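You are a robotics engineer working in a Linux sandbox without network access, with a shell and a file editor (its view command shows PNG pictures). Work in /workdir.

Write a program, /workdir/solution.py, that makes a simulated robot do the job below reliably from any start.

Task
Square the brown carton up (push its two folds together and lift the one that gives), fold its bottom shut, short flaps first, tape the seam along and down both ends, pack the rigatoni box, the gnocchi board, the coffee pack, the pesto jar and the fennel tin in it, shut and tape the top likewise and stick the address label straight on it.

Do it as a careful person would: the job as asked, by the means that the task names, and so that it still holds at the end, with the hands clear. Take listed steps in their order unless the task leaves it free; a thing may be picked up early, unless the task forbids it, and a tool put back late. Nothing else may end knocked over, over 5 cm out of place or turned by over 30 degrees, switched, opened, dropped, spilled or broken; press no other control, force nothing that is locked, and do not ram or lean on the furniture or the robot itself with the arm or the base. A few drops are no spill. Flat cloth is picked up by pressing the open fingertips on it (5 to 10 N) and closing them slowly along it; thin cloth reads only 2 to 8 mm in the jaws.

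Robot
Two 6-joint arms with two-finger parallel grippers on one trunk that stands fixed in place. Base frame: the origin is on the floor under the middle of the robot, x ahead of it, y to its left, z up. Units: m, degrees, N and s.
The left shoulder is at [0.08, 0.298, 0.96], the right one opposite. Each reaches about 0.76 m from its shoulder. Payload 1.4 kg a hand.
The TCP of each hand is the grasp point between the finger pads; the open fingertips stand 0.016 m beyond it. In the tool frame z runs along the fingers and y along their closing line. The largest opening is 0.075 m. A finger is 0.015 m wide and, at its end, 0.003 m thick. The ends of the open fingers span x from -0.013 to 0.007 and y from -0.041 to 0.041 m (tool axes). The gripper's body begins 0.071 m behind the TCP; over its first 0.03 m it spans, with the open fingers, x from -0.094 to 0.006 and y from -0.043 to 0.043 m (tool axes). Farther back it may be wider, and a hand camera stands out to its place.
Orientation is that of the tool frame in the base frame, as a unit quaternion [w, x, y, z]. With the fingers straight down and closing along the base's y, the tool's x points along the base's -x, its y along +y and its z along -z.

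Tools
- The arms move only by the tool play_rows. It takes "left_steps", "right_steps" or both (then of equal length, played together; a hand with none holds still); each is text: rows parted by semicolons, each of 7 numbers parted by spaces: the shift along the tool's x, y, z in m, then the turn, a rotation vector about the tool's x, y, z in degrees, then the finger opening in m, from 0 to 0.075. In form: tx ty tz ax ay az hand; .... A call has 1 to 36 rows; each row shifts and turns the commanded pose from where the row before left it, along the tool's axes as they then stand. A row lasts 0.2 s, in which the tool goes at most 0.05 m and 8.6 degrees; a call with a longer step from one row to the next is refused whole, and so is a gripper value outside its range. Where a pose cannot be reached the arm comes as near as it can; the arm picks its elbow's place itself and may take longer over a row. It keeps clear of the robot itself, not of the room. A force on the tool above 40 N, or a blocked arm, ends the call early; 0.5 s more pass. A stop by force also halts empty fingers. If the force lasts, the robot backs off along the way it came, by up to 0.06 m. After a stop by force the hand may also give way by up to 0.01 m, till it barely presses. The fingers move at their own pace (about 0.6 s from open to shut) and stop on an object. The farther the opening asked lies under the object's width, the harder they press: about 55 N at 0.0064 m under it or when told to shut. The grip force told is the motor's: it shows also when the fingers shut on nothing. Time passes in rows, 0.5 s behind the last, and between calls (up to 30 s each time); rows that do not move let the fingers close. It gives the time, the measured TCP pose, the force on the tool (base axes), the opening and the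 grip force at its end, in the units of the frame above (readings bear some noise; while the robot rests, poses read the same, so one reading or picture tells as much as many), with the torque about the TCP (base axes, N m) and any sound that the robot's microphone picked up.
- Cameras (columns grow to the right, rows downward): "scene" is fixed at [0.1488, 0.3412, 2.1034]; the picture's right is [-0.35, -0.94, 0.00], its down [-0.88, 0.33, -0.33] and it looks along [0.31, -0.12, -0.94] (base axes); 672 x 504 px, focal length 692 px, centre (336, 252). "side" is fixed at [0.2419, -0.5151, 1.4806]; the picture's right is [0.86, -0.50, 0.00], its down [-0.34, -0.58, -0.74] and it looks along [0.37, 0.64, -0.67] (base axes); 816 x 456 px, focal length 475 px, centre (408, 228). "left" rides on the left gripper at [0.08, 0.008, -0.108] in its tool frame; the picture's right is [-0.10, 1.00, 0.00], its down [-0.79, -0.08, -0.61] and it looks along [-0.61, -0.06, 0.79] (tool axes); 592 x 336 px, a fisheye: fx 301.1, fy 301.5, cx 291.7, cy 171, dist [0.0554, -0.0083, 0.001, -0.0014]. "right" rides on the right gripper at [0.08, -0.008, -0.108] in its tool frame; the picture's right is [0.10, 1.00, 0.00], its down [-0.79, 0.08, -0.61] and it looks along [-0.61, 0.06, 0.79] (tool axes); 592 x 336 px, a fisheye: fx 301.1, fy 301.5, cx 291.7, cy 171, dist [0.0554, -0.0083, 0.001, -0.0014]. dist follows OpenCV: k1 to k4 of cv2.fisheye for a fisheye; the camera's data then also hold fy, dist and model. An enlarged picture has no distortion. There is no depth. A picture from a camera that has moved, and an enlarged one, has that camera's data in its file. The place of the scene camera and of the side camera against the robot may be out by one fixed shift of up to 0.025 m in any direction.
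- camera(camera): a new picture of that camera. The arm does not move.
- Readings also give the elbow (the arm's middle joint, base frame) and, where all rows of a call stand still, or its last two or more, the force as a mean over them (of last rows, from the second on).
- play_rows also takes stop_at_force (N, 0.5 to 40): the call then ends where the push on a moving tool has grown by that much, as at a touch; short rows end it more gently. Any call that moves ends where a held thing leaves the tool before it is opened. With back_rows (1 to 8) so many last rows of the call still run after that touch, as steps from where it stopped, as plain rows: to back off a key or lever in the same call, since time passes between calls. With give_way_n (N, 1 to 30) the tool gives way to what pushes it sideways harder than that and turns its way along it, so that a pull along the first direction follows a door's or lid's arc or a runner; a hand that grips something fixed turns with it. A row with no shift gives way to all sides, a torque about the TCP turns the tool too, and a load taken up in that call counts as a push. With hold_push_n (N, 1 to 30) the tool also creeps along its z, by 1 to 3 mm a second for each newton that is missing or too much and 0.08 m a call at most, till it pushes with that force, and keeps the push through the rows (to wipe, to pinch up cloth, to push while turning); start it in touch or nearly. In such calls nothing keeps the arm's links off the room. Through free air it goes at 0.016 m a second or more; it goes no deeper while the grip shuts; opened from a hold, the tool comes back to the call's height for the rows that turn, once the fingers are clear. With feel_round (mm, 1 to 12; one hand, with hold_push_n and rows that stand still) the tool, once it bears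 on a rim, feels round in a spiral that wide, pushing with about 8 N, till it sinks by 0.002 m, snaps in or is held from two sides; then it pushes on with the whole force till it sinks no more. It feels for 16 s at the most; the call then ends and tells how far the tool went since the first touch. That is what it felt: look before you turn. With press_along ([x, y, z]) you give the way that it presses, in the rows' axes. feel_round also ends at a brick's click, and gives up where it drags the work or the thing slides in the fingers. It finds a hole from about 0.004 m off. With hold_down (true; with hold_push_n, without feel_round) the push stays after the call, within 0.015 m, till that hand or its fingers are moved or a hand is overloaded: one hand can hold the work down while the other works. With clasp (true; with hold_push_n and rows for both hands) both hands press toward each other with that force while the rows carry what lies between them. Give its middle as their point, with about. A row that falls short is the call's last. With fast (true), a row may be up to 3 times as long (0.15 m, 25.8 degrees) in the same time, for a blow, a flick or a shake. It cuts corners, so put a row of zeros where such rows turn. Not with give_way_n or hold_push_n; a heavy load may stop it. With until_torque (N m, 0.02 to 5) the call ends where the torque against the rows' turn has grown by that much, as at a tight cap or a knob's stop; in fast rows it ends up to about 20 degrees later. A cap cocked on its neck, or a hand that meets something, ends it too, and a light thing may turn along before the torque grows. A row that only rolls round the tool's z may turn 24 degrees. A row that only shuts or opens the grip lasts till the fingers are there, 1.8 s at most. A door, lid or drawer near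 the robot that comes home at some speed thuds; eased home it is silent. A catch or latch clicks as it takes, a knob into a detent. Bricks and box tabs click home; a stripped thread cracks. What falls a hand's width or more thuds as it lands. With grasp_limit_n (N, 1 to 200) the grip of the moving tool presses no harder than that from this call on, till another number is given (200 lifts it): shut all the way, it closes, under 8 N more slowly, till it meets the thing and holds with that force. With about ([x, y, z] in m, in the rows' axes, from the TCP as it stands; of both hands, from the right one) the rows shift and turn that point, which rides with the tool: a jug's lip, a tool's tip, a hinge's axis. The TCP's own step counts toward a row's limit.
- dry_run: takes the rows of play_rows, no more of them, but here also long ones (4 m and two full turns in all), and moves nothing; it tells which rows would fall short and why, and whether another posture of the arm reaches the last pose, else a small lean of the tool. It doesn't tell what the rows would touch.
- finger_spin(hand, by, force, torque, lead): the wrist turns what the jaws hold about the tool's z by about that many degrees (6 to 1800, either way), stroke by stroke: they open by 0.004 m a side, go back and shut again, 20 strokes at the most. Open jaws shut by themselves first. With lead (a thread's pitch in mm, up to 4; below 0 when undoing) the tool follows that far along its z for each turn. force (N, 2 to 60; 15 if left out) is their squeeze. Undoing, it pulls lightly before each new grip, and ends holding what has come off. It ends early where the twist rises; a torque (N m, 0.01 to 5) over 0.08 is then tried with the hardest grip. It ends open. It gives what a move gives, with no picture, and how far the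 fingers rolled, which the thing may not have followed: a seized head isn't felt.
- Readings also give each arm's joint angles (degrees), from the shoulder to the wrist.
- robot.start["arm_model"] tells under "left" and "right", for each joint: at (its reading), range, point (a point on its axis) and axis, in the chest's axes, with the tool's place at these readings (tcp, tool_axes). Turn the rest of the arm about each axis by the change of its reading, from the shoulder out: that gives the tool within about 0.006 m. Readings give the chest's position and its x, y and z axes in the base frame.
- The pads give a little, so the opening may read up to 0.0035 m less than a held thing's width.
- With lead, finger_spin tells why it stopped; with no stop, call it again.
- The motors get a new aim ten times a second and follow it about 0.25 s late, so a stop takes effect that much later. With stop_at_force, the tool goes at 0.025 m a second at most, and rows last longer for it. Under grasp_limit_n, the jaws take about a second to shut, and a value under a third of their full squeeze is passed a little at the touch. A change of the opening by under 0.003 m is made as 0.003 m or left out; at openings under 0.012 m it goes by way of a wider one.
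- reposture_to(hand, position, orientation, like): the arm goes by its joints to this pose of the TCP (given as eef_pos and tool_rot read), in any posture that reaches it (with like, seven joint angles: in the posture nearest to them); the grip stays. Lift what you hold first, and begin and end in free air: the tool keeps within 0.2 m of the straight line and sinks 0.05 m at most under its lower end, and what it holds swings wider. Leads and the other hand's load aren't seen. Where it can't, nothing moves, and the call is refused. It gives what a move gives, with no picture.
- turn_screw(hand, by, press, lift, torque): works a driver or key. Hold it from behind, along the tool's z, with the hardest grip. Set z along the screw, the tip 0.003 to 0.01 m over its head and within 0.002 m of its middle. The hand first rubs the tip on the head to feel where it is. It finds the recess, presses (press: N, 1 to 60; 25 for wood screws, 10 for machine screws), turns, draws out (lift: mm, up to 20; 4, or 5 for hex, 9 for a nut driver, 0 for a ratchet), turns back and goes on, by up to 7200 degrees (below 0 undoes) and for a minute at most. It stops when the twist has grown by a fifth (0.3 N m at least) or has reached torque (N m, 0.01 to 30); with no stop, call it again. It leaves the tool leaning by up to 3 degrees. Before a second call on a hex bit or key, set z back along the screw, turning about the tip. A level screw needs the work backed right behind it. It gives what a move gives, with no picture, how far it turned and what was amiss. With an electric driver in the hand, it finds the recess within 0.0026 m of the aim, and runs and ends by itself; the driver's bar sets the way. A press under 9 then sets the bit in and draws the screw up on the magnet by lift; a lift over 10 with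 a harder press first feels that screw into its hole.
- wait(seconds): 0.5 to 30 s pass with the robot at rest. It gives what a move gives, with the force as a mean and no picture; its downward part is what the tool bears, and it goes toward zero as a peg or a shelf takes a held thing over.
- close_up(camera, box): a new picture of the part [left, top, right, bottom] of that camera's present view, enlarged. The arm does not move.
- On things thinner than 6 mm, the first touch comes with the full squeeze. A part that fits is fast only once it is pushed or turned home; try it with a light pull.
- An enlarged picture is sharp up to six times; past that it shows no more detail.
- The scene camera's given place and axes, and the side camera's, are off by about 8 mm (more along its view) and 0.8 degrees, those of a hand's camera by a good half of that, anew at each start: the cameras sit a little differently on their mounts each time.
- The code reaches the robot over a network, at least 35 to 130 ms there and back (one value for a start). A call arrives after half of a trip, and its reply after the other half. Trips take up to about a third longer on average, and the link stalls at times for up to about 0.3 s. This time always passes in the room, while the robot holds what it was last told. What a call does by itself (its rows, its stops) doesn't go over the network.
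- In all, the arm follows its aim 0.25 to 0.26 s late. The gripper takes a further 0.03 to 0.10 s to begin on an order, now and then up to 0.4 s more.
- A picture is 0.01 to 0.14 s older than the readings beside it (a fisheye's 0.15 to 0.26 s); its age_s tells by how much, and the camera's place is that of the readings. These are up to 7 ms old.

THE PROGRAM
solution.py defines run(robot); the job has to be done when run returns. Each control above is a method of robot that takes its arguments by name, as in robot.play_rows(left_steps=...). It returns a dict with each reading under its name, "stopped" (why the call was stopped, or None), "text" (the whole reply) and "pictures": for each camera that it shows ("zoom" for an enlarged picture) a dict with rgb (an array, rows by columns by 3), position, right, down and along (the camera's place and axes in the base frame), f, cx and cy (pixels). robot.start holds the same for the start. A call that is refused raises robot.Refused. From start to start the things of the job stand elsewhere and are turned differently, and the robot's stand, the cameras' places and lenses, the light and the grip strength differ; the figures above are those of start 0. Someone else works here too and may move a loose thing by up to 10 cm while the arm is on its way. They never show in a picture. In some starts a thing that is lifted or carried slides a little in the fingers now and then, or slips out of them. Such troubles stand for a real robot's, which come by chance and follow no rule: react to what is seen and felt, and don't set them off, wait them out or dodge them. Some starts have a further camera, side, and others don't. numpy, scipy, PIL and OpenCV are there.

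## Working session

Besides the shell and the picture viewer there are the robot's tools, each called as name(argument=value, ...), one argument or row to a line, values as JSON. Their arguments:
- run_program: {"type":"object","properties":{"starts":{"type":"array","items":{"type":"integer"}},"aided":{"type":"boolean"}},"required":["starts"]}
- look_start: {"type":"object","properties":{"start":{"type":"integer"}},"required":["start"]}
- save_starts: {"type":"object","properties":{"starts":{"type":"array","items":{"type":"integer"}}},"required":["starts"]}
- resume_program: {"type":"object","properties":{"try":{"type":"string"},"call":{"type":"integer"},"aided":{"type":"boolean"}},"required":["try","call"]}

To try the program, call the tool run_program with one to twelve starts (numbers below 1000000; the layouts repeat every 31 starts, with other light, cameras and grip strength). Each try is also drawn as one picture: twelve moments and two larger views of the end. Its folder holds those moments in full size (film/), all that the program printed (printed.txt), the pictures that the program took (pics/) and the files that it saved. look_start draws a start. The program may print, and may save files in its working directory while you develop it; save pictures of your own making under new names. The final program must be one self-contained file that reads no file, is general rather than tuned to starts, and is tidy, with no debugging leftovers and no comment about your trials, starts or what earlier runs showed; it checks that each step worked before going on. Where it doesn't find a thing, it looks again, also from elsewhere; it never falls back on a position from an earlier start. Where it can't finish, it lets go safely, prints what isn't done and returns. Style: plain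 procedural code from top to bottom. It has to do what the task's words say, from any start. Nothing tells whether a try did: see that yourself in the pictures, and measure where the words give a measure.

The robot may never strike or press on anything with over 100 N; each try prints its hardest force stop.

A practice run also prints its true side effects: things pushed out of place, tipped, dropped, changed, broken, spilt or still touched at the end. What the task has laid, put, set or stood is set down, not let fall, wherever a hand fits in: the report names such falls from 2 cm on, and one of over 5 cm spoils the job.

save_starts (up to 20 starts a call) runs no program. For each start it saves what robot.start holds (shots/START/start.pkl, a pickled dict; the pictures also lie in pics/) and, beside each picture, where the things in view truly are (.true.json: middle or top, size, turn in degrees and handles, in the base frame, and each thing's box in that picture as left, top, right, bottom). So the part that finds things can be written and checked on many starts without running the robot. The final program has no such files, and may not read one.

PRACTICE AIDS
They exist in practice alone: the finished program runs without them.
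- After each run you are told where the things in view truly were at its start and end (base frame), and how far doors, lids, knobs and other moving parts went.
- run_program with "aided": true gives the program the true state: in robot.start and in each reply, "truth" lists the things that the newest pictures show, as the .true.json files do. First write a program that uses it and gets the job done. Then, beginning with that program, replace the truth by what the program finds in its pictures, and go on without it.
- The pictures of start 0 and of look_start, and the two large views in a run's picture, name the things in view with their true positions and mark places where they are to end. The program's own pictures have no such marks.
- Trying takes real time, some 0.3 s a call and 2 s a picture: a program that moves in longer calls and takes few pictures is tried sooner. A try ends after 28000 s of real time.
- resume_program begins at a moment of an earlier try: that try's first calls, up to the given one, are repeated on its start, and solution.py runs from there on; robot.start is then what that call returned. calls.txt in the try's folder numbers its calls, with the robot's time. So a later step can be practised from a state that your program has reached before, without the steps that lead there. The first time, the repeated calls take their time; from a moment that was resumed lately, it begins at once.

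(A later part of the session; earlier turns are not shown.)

```bash
cd /workdir; cat mot.py; cat plan.py
```

```text
STIFFNESS = vec(380, 430, 230, 23, 13, 11)
TIP = vec(-0.003, 0.0, 0.016)
ZERO = np.zeros(3)
Way = namedtuple("Way", "p R grip push", defaults=(None, ZERO))


class State:
    """What the program knows: the robot, its last reply and the commanded poses."""


class Stopped(Exception):
    """A move did not get through."""


class Unfinished(Exception):
    """A step of the job cannot be done."""


S = State()


def read_pose(hand):
    w = S.last[hand + "_tool_rot"]
    return vec(*S.last[hand + "_eef_pos"]), Rot.from_quat([w[1], w[2], w[3], w[0]]).as_matrix()


def offset_pose(hand, p, R, offsets):
    """The pose that the tool has when the joints stand so many degrees further."""
    q = solve_arm(hand, p, R)[0]
    p0, R0 = arm_points(hand, q)[4:]
    p1, R1 = arm_points(hand, q + offsets)[4:]
    return p + p1 - p0, R1 @ R0.T @ R


def true_pose(hand, p, R, errors):
    """Where the tool is when it reads so. The errors begin with six of the joints and three of the arm's place."""
    p, R = offset_pose(hand, p, R, errors[:6])
    return p + errors[6:9], R


def pose(hand):
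    return true_pose(hand, *read_pose(hand), S.errors[hand])


def width(hand):
    return S.last[hand + "_grip_width"]


def call(tool, **args):
    reply = getattr(S.robot, tool)(**args)
    if "left_eef_pos" in reply:
        S.last = reply
    S.snapped |= any("heard" in line and "snap" in line for line in reply["text"].splitlines())
    return reply


def begin(robot):
    S.robot, S.last = robot, robot.start
    S.errors = {"left": np.zeros(15), "right": np.zeros(15), "scene": np.zeros(6)}
    S.white, S.adrift, S.sources, S.snapped = {}, set(), {}, False
    S.load = {h: (0.0, ZERO) for h in SIDE}
    S.point, S.into = {h: TIP for h in SIDE}, ZERO
    S.first = {h: read_pose(h) for h in SIDE}
    S.sent = dict(S.first)
    S.goods, S.shapes, S.packed, S.label, S.around, S.doubted = {}, dict(GOODS), [], None, [], ZERO
    S.gun, S.gun_home, S.gun_taken = None, None, False
    S.edge, S.bounds = 0.0, vec(0.68, 0.44)
    S.cmd = {h: Way(*pose(h), 0.075) for h in SIDE}


def tool(azimuth, tilt=0.0, roll=0.0):
    """Tool axes: fingers down, leant by tilt so that they point along the azimuth, rolled about themselves."""
    return rz(azimuth) @ ry(-tilt) @ DOWN @ rz(roll)


def tip(p, R, grip=None, push=ZERO):
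    """The waypoint that puts the middle between the fingertips at p."""
    return Way(p - R @ TIP, R, grip, push)


def blend(a, b, t):
    return Way(a.p + t * (b.p - a.p), a.R @ turn(t * turn_of(a.R.T @ b.R)), b.grip, a.push + t * (b.push - a.push))


def eased(hand, p, R, spare=3.0):
    """The pose, turned about the working point or drawn in as little as keeps the joints off their ends."""
    point = p + R @ S.point[hand]
    for _ in range(40):
        q = solve_arm(hand, point - R @ S.point[hand], R)[0]
        allowed = np.clip(q, LIMITS[:, 0] + spare, LIMITS[:, 1] - spare)
        shoulder, _, pitch, _, _, R = arm_points(hand, allowed)
        if q[2] < 28:
            axis = np.cross(pitch - point, shoulder - point)
            if np.linalg.norm(axis) > 0.04:
                R = turn(unit(axis)) @ R
            else:
                point = point + 0.002 * unit(shoulder - point)
        elif np.abs(q - allowed).max() < 1:
            break
    return point - R @ S.point[hand], R


def command(hand, way):
    """The pose to ask for, so that the soft joints come to rest at the waypoint under its push and the load."""
    bend = np.zeros(6)
    weight, centre = S.load[hand]
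    if weight or way.push.any():
        q = solve_arm(hand, way.p, way.R)[0]
        near = [arm_points(hand, q + d)[4:] for d in np.vstack([np.zeros(6), 0.1 * np.eye(6)])]
        work = np.array([(p + R @ S.point[hand]) @ way.push + (p + R @ centre)[2] * weight for p, R in near])
        bend = np.degrees((work[1:] - work[0]) / np.radians(0.1) / STIFFNESS)
    errors = S.errors[hand]
    return eased(hand, *offset_pose(hand, way.p - errors[6:9], way.R, bend - errors[:6]))


def play(paths, step=0.03, swing=7.0, rest=0, **options):
    """Takes each hand through its list of waypoints; the lists run in step."""
    rows = {h: [] for h in paths}
    at = {h: S.cmd[h] for h in paths}
    sent = {h: S.sent[h] for h in paths}
    for k in range(max(len(w) for w in paths.values())):
        goal, n = {}, 1
        for h, ways in paths.items():
            g = Way(*ways[min(k, len(ways) - 1)])
            goal[h] = g._replace(grip=at[h].grip) if g.grip is None else g
            (p0, R0), sent[h] = sent[h], command(h, g)
            n = max(n, np.linalg.norm(sent[h][0] - p0) / step, np.linalg.norm(turn_of(R0.T @ sent[h][1])) / swing)
        n = int(np.ceil(n - 1e-6))
        for h in paths:
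            rows[h] += [blend(at[h], goal[h], (i + 1) / n) for i in range(n)]
        at = goal
    for h in rows:
        rows[h] += [rows[h][-1]] * rest
    for k in range(0, len(rows[h]), 36):
        for h in rows:
            text = []
            for way in rows[h][k:k + 36]:
                (p0, R0), (p1, R1) = S.sent[h], command(h, way)
                shift, spin = R0.T @ (p1 - p0), turn_of(R0.T @ R1)
                part = 1 / max(1.0, np.linalg.norm(shift) / 0.049, np.linalg.norm(spin) / 8.5)
                text.append("%.5f %.5f %.5f %.3f %.3f %.3f %.4f" % (*(part * shift), *(part * spin), way.grip))
                S.sent[h], S.cmd[h] = (p0 + R0 @ (part * shift), R0 @ turn(part * spin)), way
            options[h + "_steps"] = ";".join(text)
        reply = call("play_rows", **options)
        if reply["stopped"] or "out of reach" in reply["text"]:
            for h in rows:
                S.sent[h], S.cmd[h] = read_pose(h), Way(*pose(h), S.cmd[h].grip)
            S.adrift |= set(rows)
            raise Stopped(reply["stopped"] or "out of reach")


def contact(hand, way=None):
    """Where the hand's working point is, or would be at a waypoint."""
    p, R = pose(hand) if way is None else way[:2]
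    return p + R @ S.point[hand]


def effort(hand):
    """The force that the working point exerts, judged by how far it lags behind its waypoint."""
    way = S.cmd[hand]
    q = solve_arm(hand, way.p, way.R)[0]
    near = np.array([contact(hand, arm_points(hand, q + d)[4:]) for d in np.vstack([np.zeros(6), 0.1 * np.eye(6)])])
    lever = (near[1:] - near[0]) / np.radians(0.1)
    softness = lever.T @ (lever / STIFFNESS[:, None]) + 0.0006 * np.eye(3)
    return way.push + np.linalg.solve(softness, contact(hand, way) - contact(hand))


def guide(hand, ways, most=3.0, **options):
    """Like play for one hand, but makes up for what holds it back. Along its push the hand follows the surface."""
    for way in ways:
        into, drag = unit(way.push), effort(hand)
        for normal in (S.into, into):
            drag = drag - normal * (normal @ drag)
        drag *= min(1.0, most / (np.linalg.norm(drag) + 1e-9))
        depth = np.clip(into @ (contact(hand) - contact(hand, way)), -0.012, 0.012) if S.into @ into > 0.9 else 0.0
        S.into = into
        play({hand: [way._replace(p=way.p + depth * into, push=way.push + drag)]}, **options)


def raised(way, by, grip=None):
    return Way(way.p + by * Z, way.R, grip)


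def drawn_back(way, by):
    return Way(way.p - by * way.R @ Z, way.R, way.grip)


def joint_path(hand, *postures):
    """Waypoints along which the joints turn evenly from one posture to the next."""
    postures = [solve_arm(hand, *S.cmd[hand][:2])[0], *postures]
    return [Way(*arm_points(hand, a + t * (b - a))[4:], 0.075)
            for a, b in zip(postures, postures[1:]) for t in np.linspace(0.25, 1, 4)]


def swing_path(hand, goal, n=6):
    """Waypoints along which the joints turn evenly, while the hand's working point rises early or sinks late."""
    start = S.cmd[hand]
    q0, q1 = (solve_arm(hand, *eased(hand, *way[:2]))[0] for way in (start, goal))
    a, b = contact(hand, start), contact(hand, goal)
    turns = [arm_points(hand, q0 + (q1 - q0) * k / n)[5] for k in range(1, n)]
    points = [a + t * (b - a) + t * (1 - t) * abs(b[2] - a[2]) * Z for t in np.arange(1, n) / n]
    return [Way(point - R @ S.point[hand], R, goal.grip) for point, R in zip(points, turns)] + [goal]


def travel(goals, rest=0):
    """Takes the hands through free air. One that was stopped on an earlier move is given its place afresh."""
    play({h: swing_path(h, way) for h, way in goals.items()}, step=0.035, rest=rest)
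    for hand in S.adrift & set(goals):
        x, y, z, w = Rot.from_matrix(S.sent[hand][1]).as_quat().tolist()
        call("reposture_to", hand=hand, position=S.sent[hand][0].tolist(), orientation=[w, x, y, z])
        S.adrift.remove(hand)


CAMERA = vec(0.08, 0, -0.108)
REST = vec(8, -55, 130, 75, 90, 0)
ROLLER, HUB, HANDLE, GUN_MASS = 0.012, vec(-0.099, 0.06, 0), vec(-0.193, 0.036, -0.003), vec(-0.113, 0.045, 0)


def block(middle, yaw, length, breadth, top, bottom=TABLE):
    return vec(middle[0], middle[1], (top + bottom) / 2), rz(yaw), vec(length, breadth, top - bottom) / 2


STAND = block((0, 0), 0, 0.316, 0.86, 0.893, 0.82)


def loose_blocks(without=None):
    """The goods on the table, the label's feeder and the tape gun."""
    blocks = [block(at.p, at.yaw, S.shapes[name].size[0], S.shapes[name].size[-1], at.p[2])
              for name, at in S.goods.items() if name != without]
    if S.label:
        blocks.append(block(S.label.p + 0.026 * rz(S.label.yaw) @ X, S.label.yaw, 0.15, 0.14, 0.82))
    if S.gun:
        G = rz(S.gun.yaw)
        blocks += [block(S.gun.p, S.gun.yaw, 0.11, 0.11, 0.8), block(S.gun.p + G @ vec(-0.04, -0.035, 0), S.gun.yaw, 0.32, 0.06, 0.8)]
    return blocks


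def room_blocks():
    """The table, the robot's stand, and all that lies to the left of the goods or behind them."""
    return [block((0.5, 0), 0, 3, 3, TABLE, 0), STAND,
            block((0.5, S.bounds[1] + 0.5), 0, 3, 1, 2), block((S.bounds[0] + 0.5, 0.5), 0, 1, 1.2, 1.0)]


def carton_block(box):
    return block(box.c, heading(box.F), 2 * HALF_WIDE + 0.01, 2 * HALF_LONG + 0.01, box.c[2] + FLAP * cos(min(box.upper)))


def gaps(points, blocks):
    """How far each point is from the nearest block."""
    middle, F, half = (np.array(part) for part in zip(*blocks))
    d = np.abs(np.einsum("...mj,mjk->...mk", points[..., None, :] - middle, F)) - half
    return (np.linalg.norm(np.maximum(d, 0), axis=-1) + np.minimum(d.max(-1), 0)).min(-1)


def to_spare(hand, way):
    """How many degrees the joints have left at a waypoint; below 0, it is out of reach."""
    errors = S.errors[hand]
    q, spare = solve_arm(hand, way.p - errors[6:9], way.R)
    return min(spare + 3, (q - errors[:6] - LIMITS[:, 0]).min(), (LIMITS[:, 1] - q + errors[:6]).min(), q[2] - 24 + min(spare, 0))


def strain(pairs, blocks=()):
    """How many degrees the joints lack for these waypoints of the hands, plus the millimetres that they lack in room."""
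    total = 0.0
    for hand, way in (item for pair in pairs for item in pair.items()):
        points, radii = arm_balls(hand, way)
        lacks = [0.028 - (gaps(points, [STAND]) - radii).min(), points[-1, 1] + radii[-1] - S.bounds[1]]
        if blocks:
            lacks.append(0.012 - (gaps(points, blocks) - radii).min())
        total += max(0, 3 - to_spare(hand, way)) + 1000 * np.maximum(0, lacks).sum()
    return total


def cheapest(options, extra):
    """Of pairs of a cost and a choice, the one that costs least when the extra cost of its choice is added."""
    best = (np.inf, None)
    for cost, choice in sorted(options, key=lambda option: option[0]):
        if cost < best[0]:
            best = min(best, (cost + extra(choice), choice), key=lambda option: option[0])
    return best


def arm_balls(hand, way):
    """The arm from its elbow on, as middles and radii."""
    q = solve_arm(hand, way.p, way.R)[0]
    shoulder, elbow, pitch, wrist, _, _ = arm_points(hand, q)
    half = (0.075 if way.grip is None else way.grip) / 2
    fingers = [(x, s * y, z, r) for s in (1, -1) for x, y, z, r in
               ((0.003, half + 0.001, 0.012, 0.003), (-0.009, half + 0.001, 0.012, 0.003), (-0.004, half + 0.006, -0.015, 0.007),
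                (-0.03, half + 0.006, -0.015, 0.007), (-0.012, half + 0.022, -0.058, 0.009), (-0.07, half + 0.022, -0.058, 0.009),
                (-0.005, 0.035, -0.083, 0.012), (-0.083, 0.035, -0.083, 0.012))]
    own = np.array(fingers + [(-0.044, 0, -0.125, 0.032), (-0.044, 0, -0.166, 0.035), (*CAMERA, 0.022)])
    motor = wrist + 0.065 * unit(np.cross(np.cross(Z, pitch - shoulder), pitch - wrist))
    points = np.vstack([way.p + own[:, :3] @ way.R.T, motor, np.linspace(pitch, elbow, 5)])
    return points, np.r_[own[:, 3], 0.03, [0.042] * 5]


def leeway(hand, way, blocks):
    """The room between the arm and the blocks."""
    points, radii = arm_balls(hand, way)
    return (gaps(points, blocks) - radii).min()


def get_to(goals, rest=0):
    """Like travel, with a second try after backing off."""
    if not tried(travel, goals, rest):
        travel(goals, rest)


def look_at(hand, target, distance, azimuths, blocks=()):
    """Takes a picture of the target with the hand's camera, from as steeply above as the arm allows."""
    blocks, now = [*blocks, *room_blocks(), *loose_blocks()], solve_arm(hand, *S.cmd[hand][:2])[0]

    def view(azimuth, tilt):
        R = tool(azimuth, tilt - 20)
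        way = Way(target - distance * tool(azimuth, tilt) @ Z - R @ CAMERA, R, 0.075)
        swing = np.abs(solve_arm(hand, way.p, R)[0] - now).max()
        return tilt + 0.1 * swing + 9999 * max(0, 0.025 - leeway(hand, way, blocks)) + 50 * strain([{hand: way}]), way

    get_to({hand: min((view(a, t) for a in azimuths for t in range(0, 61, 10)), key=lambda v: v[0])[1]}, rest=1)
    return snap(hand)


def free_spot(ideal, work, yaws=(0,), extra=lambda box: 0):
    """The carton as near to the ideal as it stands well on the table, is clear of other things, and lets the hands work."""
    shifts, options = np.arange(-0.18, 0.181, 0.01), []
    moves = np.stack(np.meshgrid(shifts, shifts, [0.0]), -1).reshape(-1, 3)
    for yaw in yaws:
        box = moved(ideal, (0, 0, yaw))
        rim = np.array([on(box, a * HALF_WIDE, b * HALF_LONG, up) for a in (-1, -0.5, 0, 0.5, 1) for b in np.linspace(-1, 1, 7)
                        for up in (-WALL, -0.04, 0.02, FLAP)]) * vec(1, 1, 0) + (TABLE + 0.01) * Z
        gap = np.array([gaps(moves + point, loose_blocks()) for point in np.unique(rim.round(3), axis=0)]).min(0)
        short = np.maximum(S.edge + 0.09 - middle_of(box)[0], 0.19 - rim[:, 0].min()) - moves[:, 0]
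        costs = np.linalg.norm(moves, axis=1) + 0.002 * abs(yaw) + 10 * np.maximum(0, 0.02 - gap) + 20 * np.maximum(0, short)
        options += [(costs[k], moved(box, moves[k])) for k in np.argsort(costs)[:250]]
    return cheapest(options, lambda box: 0.008 * (strain(work(box), loose_blocks()) + extra(box)))[1]


def watch(box):
    """Puts both hands up beside the carton, with their cameras on it."""
    middle = middle_of(box)
    get_to({h: tip(vec(min(middle[0] - 0.07, 0.36), middle[1] + 0.21 * s, middle[2] + 0.17), tool(-65 * s, 28), 0.075)
            for h, s in SIDE.items()}, rest=1)


def carton_pictures(box):
    return [snap("scene", middle_of(box), 0.25), snap("left"), snap("right")]


def go_to_rest():
    rest = {h: Way(*arm_points(h, REST)[4:], 0.075) for h in SIDE}
    away = {h: way for h, way in rest.items() if np.linalg.norm(way.p - S.cmd[h].p) > 0.001 or h in S.adrift}
    if away:
        get_to(away)


def best_fit(pics, guesses, reach, turns=(0,)):
    """The best fit that begins at one of the guesses or, while none is good, within the reach of them."""
    steps = np.arange(-reach, reach + 0.01, 0.06)
    shifts = [(x, y, a) for a in turns for x in steps for y in steps] + [(0, 0, 20), (0, 0, -20)]
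    fits = []
    for shift in sorted(shifts, key=lambda shift: np.linalg.norm(shift * vec(1, 1, 0.004))):
        fits += [fit_carton(pics, moved(box, shift)) for box in guesses]
        if max(fit.support for fit in fits) > 0.6:
            break
    return max(fits, key=lambda fit: fit.support)


def locate(*guesses):
    """Looks where the carton is and how it stands. If it isn't near a guess, looks for it with the arms out of the way."""
    for _ in range(2):
        watch(guesses[0])
        fit = best_fit(carton_pictures(guesses[0]), guesses, 0.06)
        if fit.support > 0.42:
            S.around = [carton_block(fit.box)]
            return fit
        go_to_rest()
        guesses = [best_fit([snap("scene", middle_of(guesses[0]), 0.4)], guesses, 0.18, (0, 30, -30)).box]
    raise Unfinished("the carton is not to be seen as it should stand")
```

```bash
cd /workdir; sed -n 402,450p job.py; cat pack.py
```

```text
    L = box.F @ ry(-lean)
    return {h: tip(on(box, HALF_WIDE - 0.037 - 0.2 * max(up, 0), s * along, up) + (gap / 2 + 0.0015) * L @ X,
                   L @ tool(-90 * s, 60), gap, -down * Z) for h, s in SIDE.items()}


def on_long_flap(box, hand, angle, radius, along, off=0.0, push=ZERO):
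    """The shut left fingers on the outside of the near flap, or the inner one of the open right fingers on the far flap.

    When that flap is flat, the outer finger stands behind the far wall."""
    s = SIDE[hand]
    across = HALF_WIDE - radius * sin(angle) + (0.006 + off) * cos(angle)
    point = on(box, -s * across, along, radius * cos(angle) + (0.004 + off) * sin(angle))
    if hand == "left":
        return tip(point, box.F @ ry(-15) @ tool(-90, 45), 0, box.F @ push)
    R = box.F @ ry(-15) @ tool(90, 45, 42)
    return Way(point - R @ INNER_FINGER, R, 0.075, box.F @ push)


def fold_short_flaps(box):
    """Bends both short flaps in at once, step by step as they give, and on past flat so that they lose their spring."""
    travel(on_short_flaps(box, 0, 0, 0.05))
    play(both([on_short_flaps(box, 0, 0, 0.015), on_short_flaps(box, 5, 3)]), step=0.015)
    for _ in range(14):
        left, right = ((contact(h) - box.c) @ box.F for h in SIDE)
        angle = np.degrees(np.arctan2(HALF_LONG + 0.006 - (left[1] - right[1]) / 2, (left[2] + right[2]) / 2 + 0.001))
        push = np.mean([effort(h) @ unit(on_short_flap(box, h, angle, 1).push) for h in SIDE])
        if angle > 108:
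            break
        play(both([on_short_flaps(box, min(angle + 14, 120), np.clip(push, 3, 14))]), step=0.008)
    else:
        raise Stopped("the short flaps do not go down")
    peek('bent')
    play(both([on_short_flaps(box, a, ramp(a, [60, 105], [0, 3])) for a in range(105, -1, -15)]), step=0.025)


def lean_far_flap(box):
    """Holds the short flaps down and bends the far flap over them, so that it keeps them down."""
    play(both([astride(box, 25, 0.075, 0.075, 0.18), astride(box, 15, 0.075, 0.05, 0.14)]))
    play(both([astride(box, 15, 0.075, 0.035, 0.105), astride(box, 15, 0.075, 0.018, 0.09, 3),
               astride(box, 15, 0.075, -0.006, down=9)]), step=0.01, rest=1)
    peek('in')
    play(both([astride(box, lean, gap, ramp(lean, [15, 72], [-0.006, 0.002]), down=9)
               for lean, gap in ((30, 0.07), (45, 0.06), (60, 0.045), (66, 0.033), (70, 0.022), (72, 0.0125))]),
         step=0.006, swing=4, rest=2)
    peek('lean')
    call("wait", seconds=8)
    play(both([astride(box, 70, 0.025, 0.002, down=7), astride(box, 64, 0.045, 0.001, down=5),
               astride(box, 55, 0.075, 0.0, down=3), astride(box, 50, 0.075, 0.014)]), step=0.006, swing=4, rest=1)
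    peek('open')


Grasp = namedtuple("Grasp", "tilt offset twist lean", defaults=(0.0, 0.0, 0.0))


def is_long(name):
    return len(GOODS[name].size) > 1


def grasp_height(name, grasp):
    """How high above the foot of one of the goods the TCP goes."""
    return max(0.6 * S.shapes[name].height, 0.016 * cos(grasp.tilt) + 0.0075 * abs(sin(grasp.tilt)) + 0.04 * abs(sin(grasp.lean)))


def round_good(name, at, grasp, back=0.0):
    """The open hand round one of the goods, or drawn back from there. The fingers are tilted toward its yaw."""
    R = rz(at.yaw + grasp.twist) @ rx(grasp.lean) @ ry(-grasp.tilt) @ DOWN
    return Way(vec(*at.p[:2], TABLE + grasp_height(name, grasp)) + grasp.offset * rz(at.yaw) @ X - back * R @ Z, R, 0.075)


def packing_grasp(name):
    return Grasp(0, 0.02) if is_long(name) else Grasp(35)


def fetching_grasps(name):
    """Grasps for the left hand, each with a cost for how awkward it is."""
    length, low = GOODS[name].size[0], GOODS[name].height < 0.02
    tilts = (-30, -15, 0, 15, 30, 40, 44 if low else 50)
    if not is_long(name):
        return [(0.1 * abs(tilt - 20), Grasp(tilt)) for tilt in tilts] + [(6, Grasp(50, -0.01))]
    return [(0.1 * abs(tilt - 10) + 10 * abs(part) + 0.2 * abs(twist) + 0.25 * abs(lean), Grasp(tilt, part * length, twist, lean))
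            for tilt in tilts for part in (0, -0.2, 0.2, -0.36) for twist in (0, 10, -10, 20, -20)
            for lean in ((0, 8, -8) if low else (0, 10, -10, 20, -20))]


def hindrance(hand, name, at, grasp):
    blocks = [*S.around, *room_blocks()[2:], *loose_blocks(name)]
    return strain([{hand: round_good(name, at, grasp, back)} for back in (0, 0.07)], blocks)


def best_grasp(hand, name, at, grasps):
    """Gives what hinders the best grasp, the thing with the yaw along which it is taken, and that grasp."""
    outward = bearing(at.p - vec(0.06, 0.3 * SIDE[hand], 0))
    if len(S.shapes[name].size) == 1:
        yaws = outward + np.arange(-120, 121, 20)
    else:
        yaws = at.yaw + np.arange(0, 360, 180 if is_long(name) else 90)
    at, grasp = cheapest([(cost + 0.02 * abs(wrap(yaw - outward)), (at._replace(yaw=yaw), grasp)) for yaw in yaws for cost, grasp in grasps],
                         lambda choice: 2 * hindrance(hand, name, *choice))[1]
    return hindrance(hand, name, at, grasp), at, grasp


def handover_spot(box, name, at, grasp):
    """A free place beside the carton where the left hand can set the thing down and the right hand can take it."""
    def extra(spot):
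        cost = hindrance("left", name, spot, grasp) + 1000 * max(0, 0.01 + GOODS[name].size[0] / 2 - gaps(spot.p, S.around + loose_blocks(name)))
        return cost if cost > 5 else cost + sum(best_grasp("right", name, spot._replace(p=spot.p + slip), [(0, packing_grasp(name))])[0]
                                                for slip in (vec(0.008, 0.008, 0), vec(0, -0.008, 0)))

    spots = [Find(vec(x, box.c[1] + HALF_LONG + y, at.p[2]), yaw, 0) for x in np.arange(max(0.3, S.edge + 0.065), 0.55, 0.025)
             for y in np.arange(0.09, 0.22, 0.02) for yaw in range(-160, 121, 20)]
    return cheapest([(20 * np.linalg.norm(spot.p - vec(0.38, 0.05, at.p[2])) + 30 * max(0, S.edge + 0.11 - spot.p[0])
                      + 0.02 * abs(spot.yaw + 20), spot) for spot in spots], extra)[1]


def in_slot(box, name, far, level, up=0.0, grip=None):
    """The right hand with one of the goods in the carton: long ones on the right, round ones on the left, in two rows."""
    grasp, lean = packing_grasp(name), 20 * far
    height = CARD + level + grasp_height(name, grasp) * cos(lean) + 0.026 * sin(lean)
    return Way(on(box, 0.037 if far else -0.021, -0.006 if is_long(name) else 0.066, height - WALL + up),
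               box.F @ ry(-lean) @ tool(90, grasp.tilt), grip)


def packing(box):
    return [{"right": in_slot(box, name, far, 0, up)} for name in ("coffee pack", "pesto jar") for far in (0, 1) for up in (0, 0.22)]


def packing_spot():
    return free_spot(standing((0.43, -0.17), 0, lower=SHUT), lambda at: packing(at) + holding(at))


def next_slot(name):
    """Whether it goes into the far row, and on what level. The board shares a row with one of the other long things."""
    before = [other for other in S.packed if is_long(other) == is_long(name)]
    if len(before) == 2 or before == ["gnocchi board"]:
        return len(before) == 1, 0 if before[0] == "gnocchi board" and len(before) == 2 else GOODS[before[-1]].height
    return not before, 0


def spot_good(pic, name, handled):
    """Notes where the picture shows one of the goods on the table. One that was handled may also have toppled."""
    def allowed(P):
        return on_table(P) & (gaps(P, S.around) > 0.01)

    def apart(P):
        return on_table(P) & (gaps(P, S.around + loose_blocks(name)) > 0.02) & (P[..., 0] > S.edge + 0.015)

    areas = [(S.goods[name].p, 0.12)] * (name in S.goods) + [((0.48, 0.12), (0.29, 0.43))]
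    searches = [(S.shapes[name], area, allowed, 1.3) for area in areas]
    if handled:
        searches += [(TOPPLED.get(name, GOODS[name]), area, apart, 1.0) for area in areas]
    for shape, (near, half), where, enough in searches:
        found = find_good(pic, shape, near, half, allowed=where)
        if found.score > enough:
            S.goods[name], S.shapes[name] = found, shape
            log(versus(name, found, 1), *shape.size) if versus(name, found, 1) else None
            widen_bounds()
            return True
    return False


def lies_inside(box, name):
    pic = snap("scene", box.c, 0.2)
    return max(find_good(pic, S.shapes[name], box.c, (0.07, 0.1), TABLE + level).score for level in (CARD, 0.04)) > 1.1


def search_table(name, handled):
    """Looks for one of the goods with the left hand's camera, and with the scene camera past the arm's new place."""
    for target in [S.goods[name].p] * (name in S.goods) + [vec(x, y, TABLE) for x, y in ((0.42, 0.28), (0.55, 0.12))]:
        pic = look_at("left", target, 0.36, (-60, -30, 0), S.around)
        if spot_good(snap("scene"), name, handled) or spot_good(pic, name, handled):
            return True
    return False


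def find_goods(box, errands):
    """Gives the goods that are seen on the table, and notes those that have slipped into the carton."""
    go_to_rest()
    pic, names = snap("scene"), [name for name in GOODS if name not in S.packed]
    seen = [name for name in names if spot_good(pic, name, False)]
    for name in names:
        if name in seen:
            continue
        log('miss', name)
        if name == S.carried and lies_inside(box, name):
            S.packed.append(name)
            del S.goods[name]
        elif errands[name] and spot_good(pic, name, True) or search_table(name, errands[name]):
            seen.append(name)
    go_to_rest()
    return seen


def take_good(hand, name, at, grasp):
    """Goes to one of the goods, makes sure that it still lies there, and grips it."""
    over = round_good(name, at, grasp, 0.07)
    travel({hand: raised(over, max(0.03, (1.0 if hand == "right" else 0.92) - over.p[2]))})
    play({hand: [over]}, rest=1)
    seen = find_good(snap(hand), S.shapes[name], at.p, 0.03)
    along, across, _ = (seen.p - at.p) @ rz(at.yaw)
    log(hand[0], name[:3], '%.1f/%.0f/%.0f' % (seen.score, 1000 * along, 1000 * across))
    if seen.score < 0.55 or abs(across) > 0.018 or abs(along) > 0.026:
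        doubt(at.p, name)
    else:
        at = at._replace(p=at.p + np.clip(across, -0.01, 0.01) * rz(at.yaw) @ Y)
    play({hand: [round_good(name, at, grasp, back) for back in (0.05, 0)]}, step=0.012, rest=1)
    if pose(hand)[0][2] > S.cmd[hand].p[2] + 0.01:
        raise Stopped("the fingers did not get round the " + name)
    play({hand: [S.cmd[hand]._replace(grip=0)]}, rest=1, grasp_limit_n=18)
    if width(hand) < 0.03:
        raise Stopped("the %s is not in the jaws" % name)
    S.load[hand], S.sources[hand] = (1.0, ZERO), S.cmd[hand]


def let_go(hand, opening):
    unload(hand)
    play({hand: [S.cmd[hand]._replace(grip=opening)]}, rest=2, grasp_limit_n=200)


def hand_over(box, name, at, grasp):
    """The left hand brings one of the goods to where the right hand can take it."""
    level = grasp._replace(twist=0, lean=0)
    spot = handover_spot(box, name, at, level)
    take_good("left", name, at, grasp)
    start, end = S.cmd["left"], round_good(name, spot, level)._replace(grip=0)
    play({"left": [raised(start, 0.03)]}, step=0.015)
    blocks, path = loose_blocks(name), swing_path("left", raised(end, 0.03))
    if blocks and any(leeway("left", way, blocks) < 0.01 or gaps(way.p * vec(1, 1, 0) + TABLE * Z, blocks) < 0.11 for way in path[:-1]):
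        path = [raised(way, 0.05) for way in [S.cmd["left"], *path]]
    play({"left": path + [raised(end, 0.015)]}, step=0.025, swing=6)
    play({"left": [raised(end, -0.003)]}, step=0.008, rest=1)
    S.goods[name] = spot
    let_go("left", 0.075)
    play({"left": [drawn_back(S.cmd["left"], 0.05), raised(drawn_back(S.cmd["left"], 0.06), 0.12)]})


def hooking(name, at, pulled=0.0, up=0.0):
    """The shut left fingers, leaning over the far edge of one of the goods."""
    outward = bearing(at.p - vec(0.06, 0.3, 0))
    across = rz(at.yaw) @ Y * np.sign(cos(at.yaw + 90 - outward))
    along = -rz(at.yaw) @ X * np.sign(cos(at.yaw - outward))
    edge = at.p + 0.026 * across + 0.015 * along if is_long(name) else at.p + 0.026 * rz(outward) @ X
    return tip(edge + (0.014 - pulled) * rz(outward) @ X + (up - 0.003) * Z, tool(outward, 50), 0)


def draw_nearer(name):
    at = S.goods[name]
    travel({"left": hooking(name, at, 0.05, 0.12)})
    play({"left": [hooking(name, at, 0, 0.03)]})
    play({"left": [hooking(name, at), hooking(name, at, 0.08)]}, step=0.01)
    peek('hooked', c=at.p, half=0.2)
    play({"left": [hooking(name, at, 0.07, 0.02), hooking(name, at, 0.1, 0.15)]})
    S.goods[name] = at._replace(p=at.p - 0.06 * unit((at.p - vec(0.06, 0.3, 0)) * vec(1, 1, 0)))


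def stow(box, name, at, grasp):
    """The right hand takes one of the goods and sets it down in the carton."""
    take_good("right", name, at, grasp)
    S.carried, (far, level) = name, next_slot(name)
    start, high = S.cmd["right"], box.c[2] + FLAP + 0.055
    end = in_slot(box, name, far, level)
    play({"right": [raised(start, 0.02)]}, step=0.012)
    play({"right": [raised(start, high - start.p[2])]})
    play({"right": swing_path("right", raised(end, high - end.p[2]))}, step=0.025, swing=6, rest=1)
    play({"right": [raised(end, 0.03)]}, step=0.018)
    play({"right": [raised(end, -0.002)]}, step=0.008, rest=1)
    log('in', ((pose("right")[0] - end.p) * 1000).round(0))
    if pose("right")[0][2] > end.p[2] + 0.02:
        raise Stopped("the %s did not get down into the carton" % name)
    S.packed.append(name)
    del S.goods[name]
    let_go("right", min(0.075, width("right") + 0.014))
    play({"right": [raised(end, 0.05), raised(end, high - end.p[2])]}, step=0.02)


def pack_goods(box):
    """Packs the goods, the nearest first. Each move begins with a new look."""
    errands, S.carried = dict.fromkeys(GOODS, 0), None
    while len(S.packed) < len(GOODS):
        seen = [name for name in find_goods(box, errands) if errands[name] < 8]
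        if len(S.packed) == len(GOODS):
            break
        need(seen, "not packed: " + ", ".join(name for name in GOODS if name not in S.packed))
        again = fit_carton([snap("scene", middle_of(box), 0.25)], box)
        if again.support < 0.4 or np.linalg.norm(again.box.c - box.c) > 0.007 or abs(heading(again.box.F) - heading(box.F)) > 2.5:
            box = locate(box).box
            box = bring_carton(box, packing_spot())
            go_to_rest()
        board_waits = not any(map(is_long, S.packed)) and not errands["gnocchi board"]
        seen.sort(key=lambda name: np.linalg.norm(S.goods[name].p - vec(0.06, 0.3, 0)) + 0.3 * (name == "gnocchi board" and board_waits))
        plans = {name: best_grasp("right", name, S.goods[name], [(0, packing_grasp(name))]) for name in seen}
        name = next((name for name in seen if plans[name][0] < 3 and not (name == "gnocchi board" and board_waits)), None)
        if name:
            tried(stow, box, name, *plans[name][1:])
        else:
            plans = {name: best_grasp("left", name, S.goods[name], fetching_grasps(name)) for name in seen}
            name = min(seen, key=lambda name: max(3, plans[name][0]))
            log('plan', name[:3], '%.0f' % plans[name][0]) if plans[name][0] > 1 else None
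            if plans[name][0] > 6 and errands[name] < 3 and strain([{"left": hooking(name, S.goods[name])}]) < 25:
                tried(draw_nearer, name)
            else:
                tried(hand_over, box, name, *plans[name][1:])
        errands[name] += 1
    return locate(box).box


def at_label(at, dip, back=0.0, up=0.0, grip=0.03):
    """The right hand, lying flat, with the near end of the label between its fingertips."""
    return tip(at.p - (0.045 + back) * rz(at.yaw) @ X + up * Z, tool(at.yaw, 90 - dip, 90), grip)


def label_place(box):
    return Find(on(box, 0.041, 0, CARD), heading(box.F) + 90, 0)


def on_label(box, along, up=0.0, newtons=0.0, across=0.0, grip=0.0):
    return tip(on(box, 0.041 + across, along, CARD + 0.004 + up), box.F @ tool(0, 42), grip, -newtons * Z)


def fetching_label():
    dip = next((dip for dip in range(5, 40, 5) if to_spare("right", at_label(S.label, dip, 0.03)) > 2), 40)
    return [at_label(S.label, dip + 20, 0.07, 0.1), at_label(S.label, dip + 5, 0.04), at_label(S.label, dip),
            at_label(S.label, dip + 5, 0.03, 0.012, None), at_label(S.label, dip + 15, 0.08, 0.1, None)]


def labelling(box):
    return [{"right": at_label(label_place(box), 18, 0, 0.009, 0)}, {"right": at_label(label_place(box), 22, 0.04, 0.02, 0)},
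            {"left": on_label(box, 0.04)}, {"left": on_label(box, -0.05)}, *holding(box)]


def in_the_way(box):
    """How many millimetres of room the shut carton takes from the hand that fetches the label."""
    shut = [block(box.c, heading(box.F), 2 * HALF_WIDE, 2 * HALF_LONG, box.c[2])]
    return 1000 * max(0, 0.025 - min(leeway("right", way, shut) for way in fetching_label()))


def labelling_spot():
    return free_spot(standing((0.46, -0.04), -15, SHUT, SHUT), labelling, (0, -10, 10), in_the_way if S.label else lambda box: 0)


def look_for_label():
    """Finds the label on its feeder with the scene camera or, failing that, with the right hand's."""
    go_to_rest()
    rough = find_label(snap("scene"), (0.65, -0.3), (0.22, 0.22), LABEL_LEVEL)
    found = find_label(snap("scene", rough.p, 0.15), rough.p, 0.02, LABEL_LEVEL)
    near = S.label.p if S.label else vec(S.edge + 0.45, -0.27, LABEL_LEVEL)
    for shift in (0, 0.1, -0.1):
        log('label', versus('address label', found))
        if found.score > 1.3:
            break
        found = find_label(look_at("right", near + shift * Y, 0.27, (-30, 0, 30), S.around), near + shift * Y, 0.12, LABEL_LEVEL)
    need(found.score > 1.3, "the label was not found")
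    return found


def take_label():
    high, before, there, off, away = fetching_label()
    travel({"right": high})
    play({"right": [before]}, step=0.02, rest=1)
    seen = find_label(snap("scene", S.label.p, 0.15), S.label.p, 0.03, LABEL_LEVEL)
    log('still %.2f %.0f' % (seen.score, 1000 * np.linalg.norm(seen.p - S.label.p)))
    if seen.score < 0.9 or np.linalg.norm(seen.p - S.label.p) > 0.008:
        doubt(S.label.p, "label")
    play({"right": [there]}, step=0.008, rest=1)
    play({"right": [there._replace(grip=0)]}, rest=3, grasp_limit_n=200)
    log('label w', width("right"))
    peek('pinch', c=S.label.p, half=0.2)
    if width("right") > 0.002:
        play({"right": [there, before]}, step=0.012)
        raise Stopped("the jaws have caught the label's feeder")
    play({"right": [off, away]}, step=0.01, rest=1)
    left = find_label(snap("scene", S.label.p, 0.15), S.label.p, 0.01, LABEL_LEVEL)
    log('left %.2f' % left.score)
    peek('taken', c=S.label.p, half=0.25)
    if left.score > 1.2:
        raise Stopped("the label is still on its feeder")


def dab(box, along, across=0.0, grip=0.0):
    """Waypoints that lift the left fingers off the label and press them on it at another place."""
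    here = S.cmd["left"]
    return [here._replace(push=ZERO), raised(here, 0.012)] + [on_label(box, along, up, push, across, grip) for up, push in ((0.012, 0), (0, 0), (0, 10))]


def stick_label(box):
    """Lays the label's far end on the flap, lowers the rest, and presses it on with the left hand."""
    at = label_place(box)
    play({"right": swing_path("right", at_label(at, 18, -0.02, 0.11, None)), "left": swing_path("left", on_label(box, 0.12, 0.1))}, step=0.02, swing=5, rest=2)
    peek('label0', c=at.p, half=0.2)
    play({"right": [at_label(at, 18, 0.102 * (cos(slope) - 1), 0.102 * sin(slope), None) for slope in (42, 32, 22, 12, 5)]}, step=0.008, rest=1)
    peek('label1', c=at.p, half=0.2)
    play({"left": [on_label(box, 0.035, 0.03)]})
    for along in (0.035, 0.005):
        play({"left": dab(box, along)}, step=0.008, rest=1)
    peek('label2', c=at.p, half=0.2)
    play({"right": [at_label(at, 18, 0, 0.011, 0.008), at_label(at, 20, 0.03, 0.012, 0.008)]}, step=0.006, rest=1)
    peek('label3', c=at.p, half=0.2)
    play({"right": [at_label(at, 35, 0.1, 0.08, 0.008)]})
    for place in ((-0.025, 0, 0), (-0.048, 0, 0), (0, 0.024, 0.075), (0, -0.024, 0.075)):
        play({"left": dab(box, *place)}, step=0.012, rest=1)
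    play({"left": [on_label(box, 0, up, 0, -0.024, 0.075) for up in (0, 0.12)]}, step=0.02)


def put_label_on(box):
    for _ in range(4):
        S.label = look_for_label()
        box = bring_carton(locate(box).box, labelling_spot())
        mark('label')
        if tried(take_label):
            tried(stick_label, box)
            break
    at = label_place(locate(box).box)
    inspect(box, 'end')
    go_to_rest()
    found = find_label(snap("scene", at.p, 0.15), at.p, 0.05, at.p[2])
    log('stuck %.2f' % found.score, ((found.p - at.p) @ box.F * 1000).round(0), '%.1f' % wrap(found.yaw - at.yaw))
    need(found.score > 1.2 and abs(wrap(2 * (found.yaw - at.yaw))) < 20, "the label is not seen straight on the carton")


def run(robot):
    begin(robot)
    steps = [("squaring the carton up", square_up), ("standing it bottom up", stand_on_flaps), ("folding the bottom", fold_flaps),
             ("taping the bottom", tape_bottom), ("turning it over", turn_upright), ("packing", pack_goods),
             ("folding the top", fold_flaps), ("taping the top", tape_top), ("sticking the label on", put_label_on)]
    try:
        box = study_carton()
        survey(box)
        while steps:
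            S.box = box
            mark('s%d' % (9 - len(steps)))
            box = steps[0][1](box)
            del steps[0]
    except (Unfinished, Stopped, robot.Refused) as why:
        print("Not done (%s): %s." % (why, ", ".join(name for name, _ in steps)))
        log(*[f.name for f in traceback.extract_tb(why.__traceback__)][1:5])
        with suppress(robot.Refused):
            back_off()
    with suppress(Stopped, robot.Refused):
        go_to_rest()
```

```bash
cd /workdir; grep -n "def tip_over" -B8 -A50 bak2/job.py; cat dev.py f4.py
```

```text
307-        box = locate(*[goal] if tried(shift_carton, box, goal) else [box, goal]).box
308-    return box
309-
310-
311-def tipping(box, hold):
312-    return [clasping(on(box, hold[0], 0, hold[1]), heading(box.F), 62, 0.14)]
313-
314-
315:def tip_over(box, goal, hold):
316-    """Takes the carton by its short walls at the hold (across, up), turns it a quarter forward and sets it down."""
317-    a, b = (on(at, hold[0], 0, hold[1]) for at in (box, goal))
318-    yaws = heading(box.F), heading(goal.F)
319-    clasp(a, yaws[0], 62, 7)
320-    peek('clasp')
321-    high = max(a[2], b[2]) + 0.055
322-    path = [(0, min(high, a[2] + 0.06), 55), (0.6, high, 30), (1, high - 0.02, -5)]
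323-    play(both([clasping(vec(*(a + t * (b - a))[:2], z), ramp(t, [0, 1], yaws), pitch, 0.124, 7) for t, z, pitch in path]),
324-         step=0.015, swing=5, rest=2)
325-    peek('hang')
326-    play(both([clasping(b, yaws[1], -5, 0.124, 7)]), step=0.008, rest=2)
327-    unclasp(b, yaws[1], -5)
328-
329-
330-def stand_on_flaps(box):
331-    """Stands the squared carton on its top flaps, with its bottom up."""
332-    hold = (0, 0.03 - WALL / 2)
333-    for _ in range(3):
334-        if strain(tipping(box, hold), loose_blocks()) > 4:
335-            box = bring_carton(box, free_spot(lying((0.43, -0.05), 0), lambda at: tipping(at, hold)))
336-        goal = free_spot(standing((0.42, -0.04), 0), folding, (0, -10, 10))
337-        tried(tip_over, box, goal, hold)
338-        box = locate(goal, lying(on(goal, 0.03, 0, 0), heading(goal.F)), box).box
339-        if not is_lying(box):
340-            return box
341-    raise Unfinished("the carton does not stand")
342-
343-
344-def turn_upright(box):
345-    """Turns the carton onto its taped bottom, a quarter turn at a time."""
346-    first, second = (-0.03, -0.006 - WALL / 2), (0, 0.035 - WALL / 2)
347-    for _ in range(5):
348-        if is_lying(box):
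349-            goal = packing_spot()
350-            tried(tip_over, box, goal, second)
351-            box = locate(goal, lying(on(goal, 0.03, 0, 0), heading(goal.F), lower=SHUT), box).box
352-        else:
353-            if strain(tipping(box, first), loose_blocks()) > 4:
354-                box = bring_carton(box, free_spot(standing((0.44, -0.08), 0, SHUT), lambda at: tipping(at, first) + holding(at)))
355-            goal = free_spot(lying((0.44, -0.08), 0, lower=SHUT), lambda at: tipping(at, second))
356-            tried(tip_over, box, Box(on(goal, 0, 0, -WALL), goal.F @ ry(180)), first)
357-            box = locate(goal, standing(on(goal, 0, 0, -0.02), heading(goal.F), lower=SHUT), box).box
358-        if box.lower == SHUT and not is_lying(box):
359-            return bring_carton(box, packing_spot())
360-    raise Unfinished("the carton does not get onto its bottom")
361-
362-
363-def on_short_flap(box, hand, angle, newtons=0.0, off=0.0):
364-    """The open fingers on the outside of a short flap, pushing square to it."""
365-    s, radius = SIDE[hand], ramp(angle, [30, 75], [0.06, 0.05])

import time, pickle, base64, zlib, traceback
from PIL import Image
np.set_printoptions(precision=3, suppress=True, linewidth=200)
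NC=[0]; TRUTH={}; WARNED={}; PEEK=[()]; NP=[0]; PICS0={}
def log(*a):
    with open('log.txt','a') as f: print(*a,file=f)
def print(*a,file=None,_p=print):
    if file is None: log('PRINT',NC[0],*a); _p(*a)
    else: _p(*a,file=file)
def force(hand): return vec(*S.last.get(hand+'_mean force', S.last[hand+'_ft_force']))
_call=call
def call(tool,**args):
    t=time.time()
    r=_call(tool,**args); NC[0]+=1
    with open('trace.txt','a') as f:
        s='%d %s t=%s real=%.1f '%(NC[0],tool,S.last['time_s'],time.time()-t)+str({k:v for k,v in args.items() if not k.endswith('_steps')})
        for h in SIDE:
            if h+'_steps' in args:
                p,R=pose(h); s+='\n    %s cmd %s err %s rot %s ff %s F %s w %.4f q %s'%(h[0],contact(h,S.cmd[h]).round(3),((contact(h)-contact(h,S.cmd[h]))*1000).round(0),turn_of(R@S.cmd[h][1].T).round(0),S.cmd[h].push.round(0),force(h).round(0),width(h),S.last[h+'_joint angles'])
        extra=[l for l in r['text'].split('\n') if l and not l.startswith(('left_','right_','chest','time_s','right joints allow','left joints allow','stops so far','head pan'))]
        if tool not in('camera','close_up') and (extra or r['stopped']):
            s+='\n    !! %s %s'%(r['stopped'],extra)
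            if r['stopped'] or any(not e.startswith('heard: rip') for e in extra): log('!!',NC[0],(r['stopped'] or ' | '.join(extra))[:110])
        print(s,file=f)
    if 'truth' in r: TRUTH.update({t['name']:dict(t,call=NC[0]) for t in r['truth']})
    return r
def plain(v):
    if isinstance(v,tuple) and type(v).__name__=='Good': return ('GD',[(d,k) for d in('GOODS','TOPPLED') for k,x in globals()[d].items() if x is v][0])
    if isinstance(v,tuple) and hasattr(v,'_fields'): return ('NT',type(v).__name__,tuple(v))
    if isinstance(v,dict): return {k:(np.zeros(x.shape[:2]+(0,),np.uint8) if k in('rgb','red') else plain(x)) for k,x in v.items()}
    return v
def unplain(v):
    if isinstance(v,tuple) and len(v)==2 and isinstance(v[0],str) and v[0]=='GD': return globals()[v[1][0]][v[1][1]]
    if isinstance(v,tuple) and len(v)==3 and isinstance(v[0],str) and v[0]=='NT': return globals()[v[1]](*v[2])
    if isinstance(v,dict): return {k:unplain(x) for k,x in v.items()}
    return v
def snapshot():
    if not PICS0: PICS0.update(plain(S.robot.start['pictures']))
    return NC[0],{k:plain(v) for k,v in S.__dict__.items() if k not in('robot','last')},PICS0,TRUTH
_play=play
def play(*a,**k):
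    try: _play(*a,**k)
    except Stopped:
        peek('STOP',1); raise
    with open('states.pkl','ab') as f: pickle.dump(snapshot(),f)
def save(pic,name):
    Image.fromarray(np.ascontiguousarray(pic['rgb'])).save(name+'.png')
    pickle.dump({k:v for k,v in pic.items() if k!='rgb'},open(name+'.pkl','wb'))
def shot(name,cam,P=None,half=0.2):
    snapshot(); cam=cam if cam in PICS0 else 'scene'; full=PICS0[cam]
    if P is None or cam in SIDE: p=call('camera',camera=cam)['pictures'][cam]
    else:
        H,W=full['rgb'].shape[:2]; u,v=np.clip(project(full,P),20,(W-20,H-20)); r=half*full['f']/np.linalg.norm(P-full['position'])
        p=call('close_up',camera=cam,box=[int(max(0,u-r)),int(max(0,v-r*H/W)),int(min(W,u+r)),int(min(H,v+r*H/W))])['pictures']['zoom']
    save(p,name); return p
def mark(name):
    pickle.dump(snapshot(),open('mark_%s.pkl'%name,'wb')); log('<%s %d %.0fs>'%(name,NC[0],S.last['time_s']))
def restore(robot):
    n,d,p,t=pickle.loads(zlib.decompress(base64.b64decode(RESUME[min(RESUME,key=lambda t:abs(t-robot.start.get('time_s',0)))])))
    NC[0]=n; S.snapped=False; S.shapes=dict(GOODS); S.gun_taken=False; S.carried=None; S.__dict__.update(unplain(d)); PICS0.update(p); TRUTH.update(t); S.robot=robot
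    S.last=robot.start; S.gun_home=getattr(S,'gun_home',S.gun)
    if 'left_eef_pos' not in S.last: call('wait',seconds=0.5)
def truly(name):
    t=TRUTH.get(name); return t and t['call']>NC[0]-3 and Find(gauge(t['centre']),t['yaw']+bearing(S.gauge[0]@X),t['tilt'])
def versus(name,at,odd=0):
    t=truly(name)
    if odd and at.score>1.42 and (not t or np.linalg.norm((at.p-t.p)[:2])<0.008): return ''
    return '%s %.2f'%(name[:3],at.score)+(' e%s %.0f'%(((at.p-t.p)[:2]*1000).round(0),wrap(2*(at.yaw-t.yaw))/2) if t else '')
def inspect(box,tag):
    shot(tag+'_l','left'); shot(tag+'_r','right'); shot(tag+'_s','scene',box.c,0.18)
def angles():
    return ' '.join('%s=%.0f'%(''.join(w[0] for w in n.split()[2:]),t['now']) for n,t in sorted(TRUTH.items()) if 'now' in t and t['call']>NC[0]-4 and (abs(t['now'])>1.5) and not n.endswith(('left wall','back wall')))
_eased=eased
def eased(hand,p,R,spare=3.0):
    p1,R1=_eased(hand,p,R,spare); d=np.linalg.norm(turn_of(R1@R.T)); e=np.linalg.norm(p1+R1@S.point[hand]-p-R@S.point[hand])*1000
    if d+e>8 and d+e>WARNED.get((hand,NC[0]),(0,))[0]: WARNED[hand,NC[0]]=(d+e,'%s %s %s %.0fdeg %.0fmm'%([f.name for f in traceback.extract_stack() if f.name not in('play','command','eased','travel','swing_path','guide','<genexpr>','<dictcomp>')][-1],p.round(2),solve_arm(hand,p,R)[0].round(0),d,e))
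    return p1,R1
def peek(n,always=0,c=None,half=0.36):
    NP[0]+=1
    if always or PEEK[0] is None or n in PEEK[0]:
        shot('p%03d_%s'%(NC[0],n),'side',getattr(S,'focus',vec(0.42,-0.07,0.86)) if c is None else c,half); log('%d:%s'%(NC[0],n),*([angles()] if always else []))
def gauge(p):
    G,a,b=S.gauge; return b+G@(vec(*p)-a)
_study_carton=study_carton
def study_carton():
    snapshot(); TRUTH.update({t['name']:dict(t,call=0) for t in S.robot.start.get('truth',[])})
    box=_study_carton(); S.gauge=(np.eye(3),ZERO,ZERO)
    if 'brown carton' in TRUTH:
        c=TRUTH['brown carton']; F=rz(c['yaw']+90); S.gauge=(rz(heading(box.F))@F.T,vec(*c['centre'][:2],0)-0.085*F@Y,middle_of(box)*vec(1,1,0))
    log('cal',(S.gauge[2]-S.gauge[1])*1000,'%.1f'%bearing(S.gauge[0]@X),[S.errors[h][:6].round(1) for h in SIDE]); return box
_carton_pictures=carton_pictures; KEPT=[None]
def carton_pictures(box):
    KEPT[0]=_carton_pictures(box); return KEPT[0]
def packed(pic): return dict({k:v for k,v in pic.items() if k not in('raw','red')},rgb=cv2.imencode('.png',np.clip(np.where(pic['rgb']>0,np.maximum(pic['rgb'],2),0),0,255).astype(np.uint8))[1])
_locate=locate
def locate(*guesses):
    box=guesses[0]; s=''; tm=None; r=None
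    try: r=_locate(*guesses)
    finally: pickle.dump(([packed(p) for p in KEPT[0]],[tuple(b) for b in guesses],dict(TRUTH),S.gauge,NC[0]),open('loc_%03d.pkl'%NC[0],'wb'))
    m=middle_of(r.box); S.focus=m; k=[all(np.all(a==b) for a,b in zip(g[2:],r.box[2:])) and is_lying(g)==is_lying(r.box) for g in guesses].index(True)
    s='%.0f,%.0f/%.0f'%(*m[:2]*100,heading(r.box.F))+(' g%d'%k if k else '')+' s%.2f'%r.support
    if np.linalg.norm((r.box.c-box.c)[:2])>0.012: s+=' off %s'%((r.box.c-box.c)[:2]*1000).round(0)
    if abs(r.shape[0]-90)>6: s+=' a%.0f'%r.shape[0]
    if 0<r.box.upper[1]<90: s+=' %s'%r.shape[1:3].round(0)
    new={k:t for k,t in TRUTH.items() if t['call']>NC[0]-4}
    for p,q in (('brown carton','brown carton back wall'),('brown carton left wall','brown carton right wall')):
        if p in new and q in new: tm=gauge((vec(*new[p]['centre'])+new[q]['centre'])/2)
    if tm is not None and np.linalg.norm((m-tm)[:2])>0.004: s+=' ERR %s'%((m-tm)*1000).round(0)
    a=[w for w in angles().split() if not any(lo<=float(w.split('=')[1])<=hi for lo,hi in ((-4,4),(50,55),(85,93)))]
    log('L%d'%NC[0],s,*a); return r
EASY=dict(unclasp=26,clasp=26,take_good=27,stow=27)
def report():
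    W={}
    for k,v in WARNED.items(): W[k[0],v[1].split()[0]]=max(W.get((k[0],v[1].split()[0]),(0,)),(v[0],k[1],v[1]))
    for k,v in W.items():
        if k[1]!='watch' and v[0]>EASY.get(k[1],14): log('EASED',k[0],*v[1:])
    WARNED.clear()
whole=run
def run(robot):
    try: main(robot)
    except (Stopped,Unfinished) as e: log('FAIL',type(e).__name__,str(e)[:60],[f.name for f in traceback.extract_tb(e.__traceback__)][2:5])
    except Exception: log(traceback.format_exc()[-700:])
    report(); log('END',NC[0],S.last['time_s'])
def main(robot):
    PEEK[0]=("hang","hooked","pinch","taken","label0","label1","label2","label3","half","down")
    whole(robot)
```

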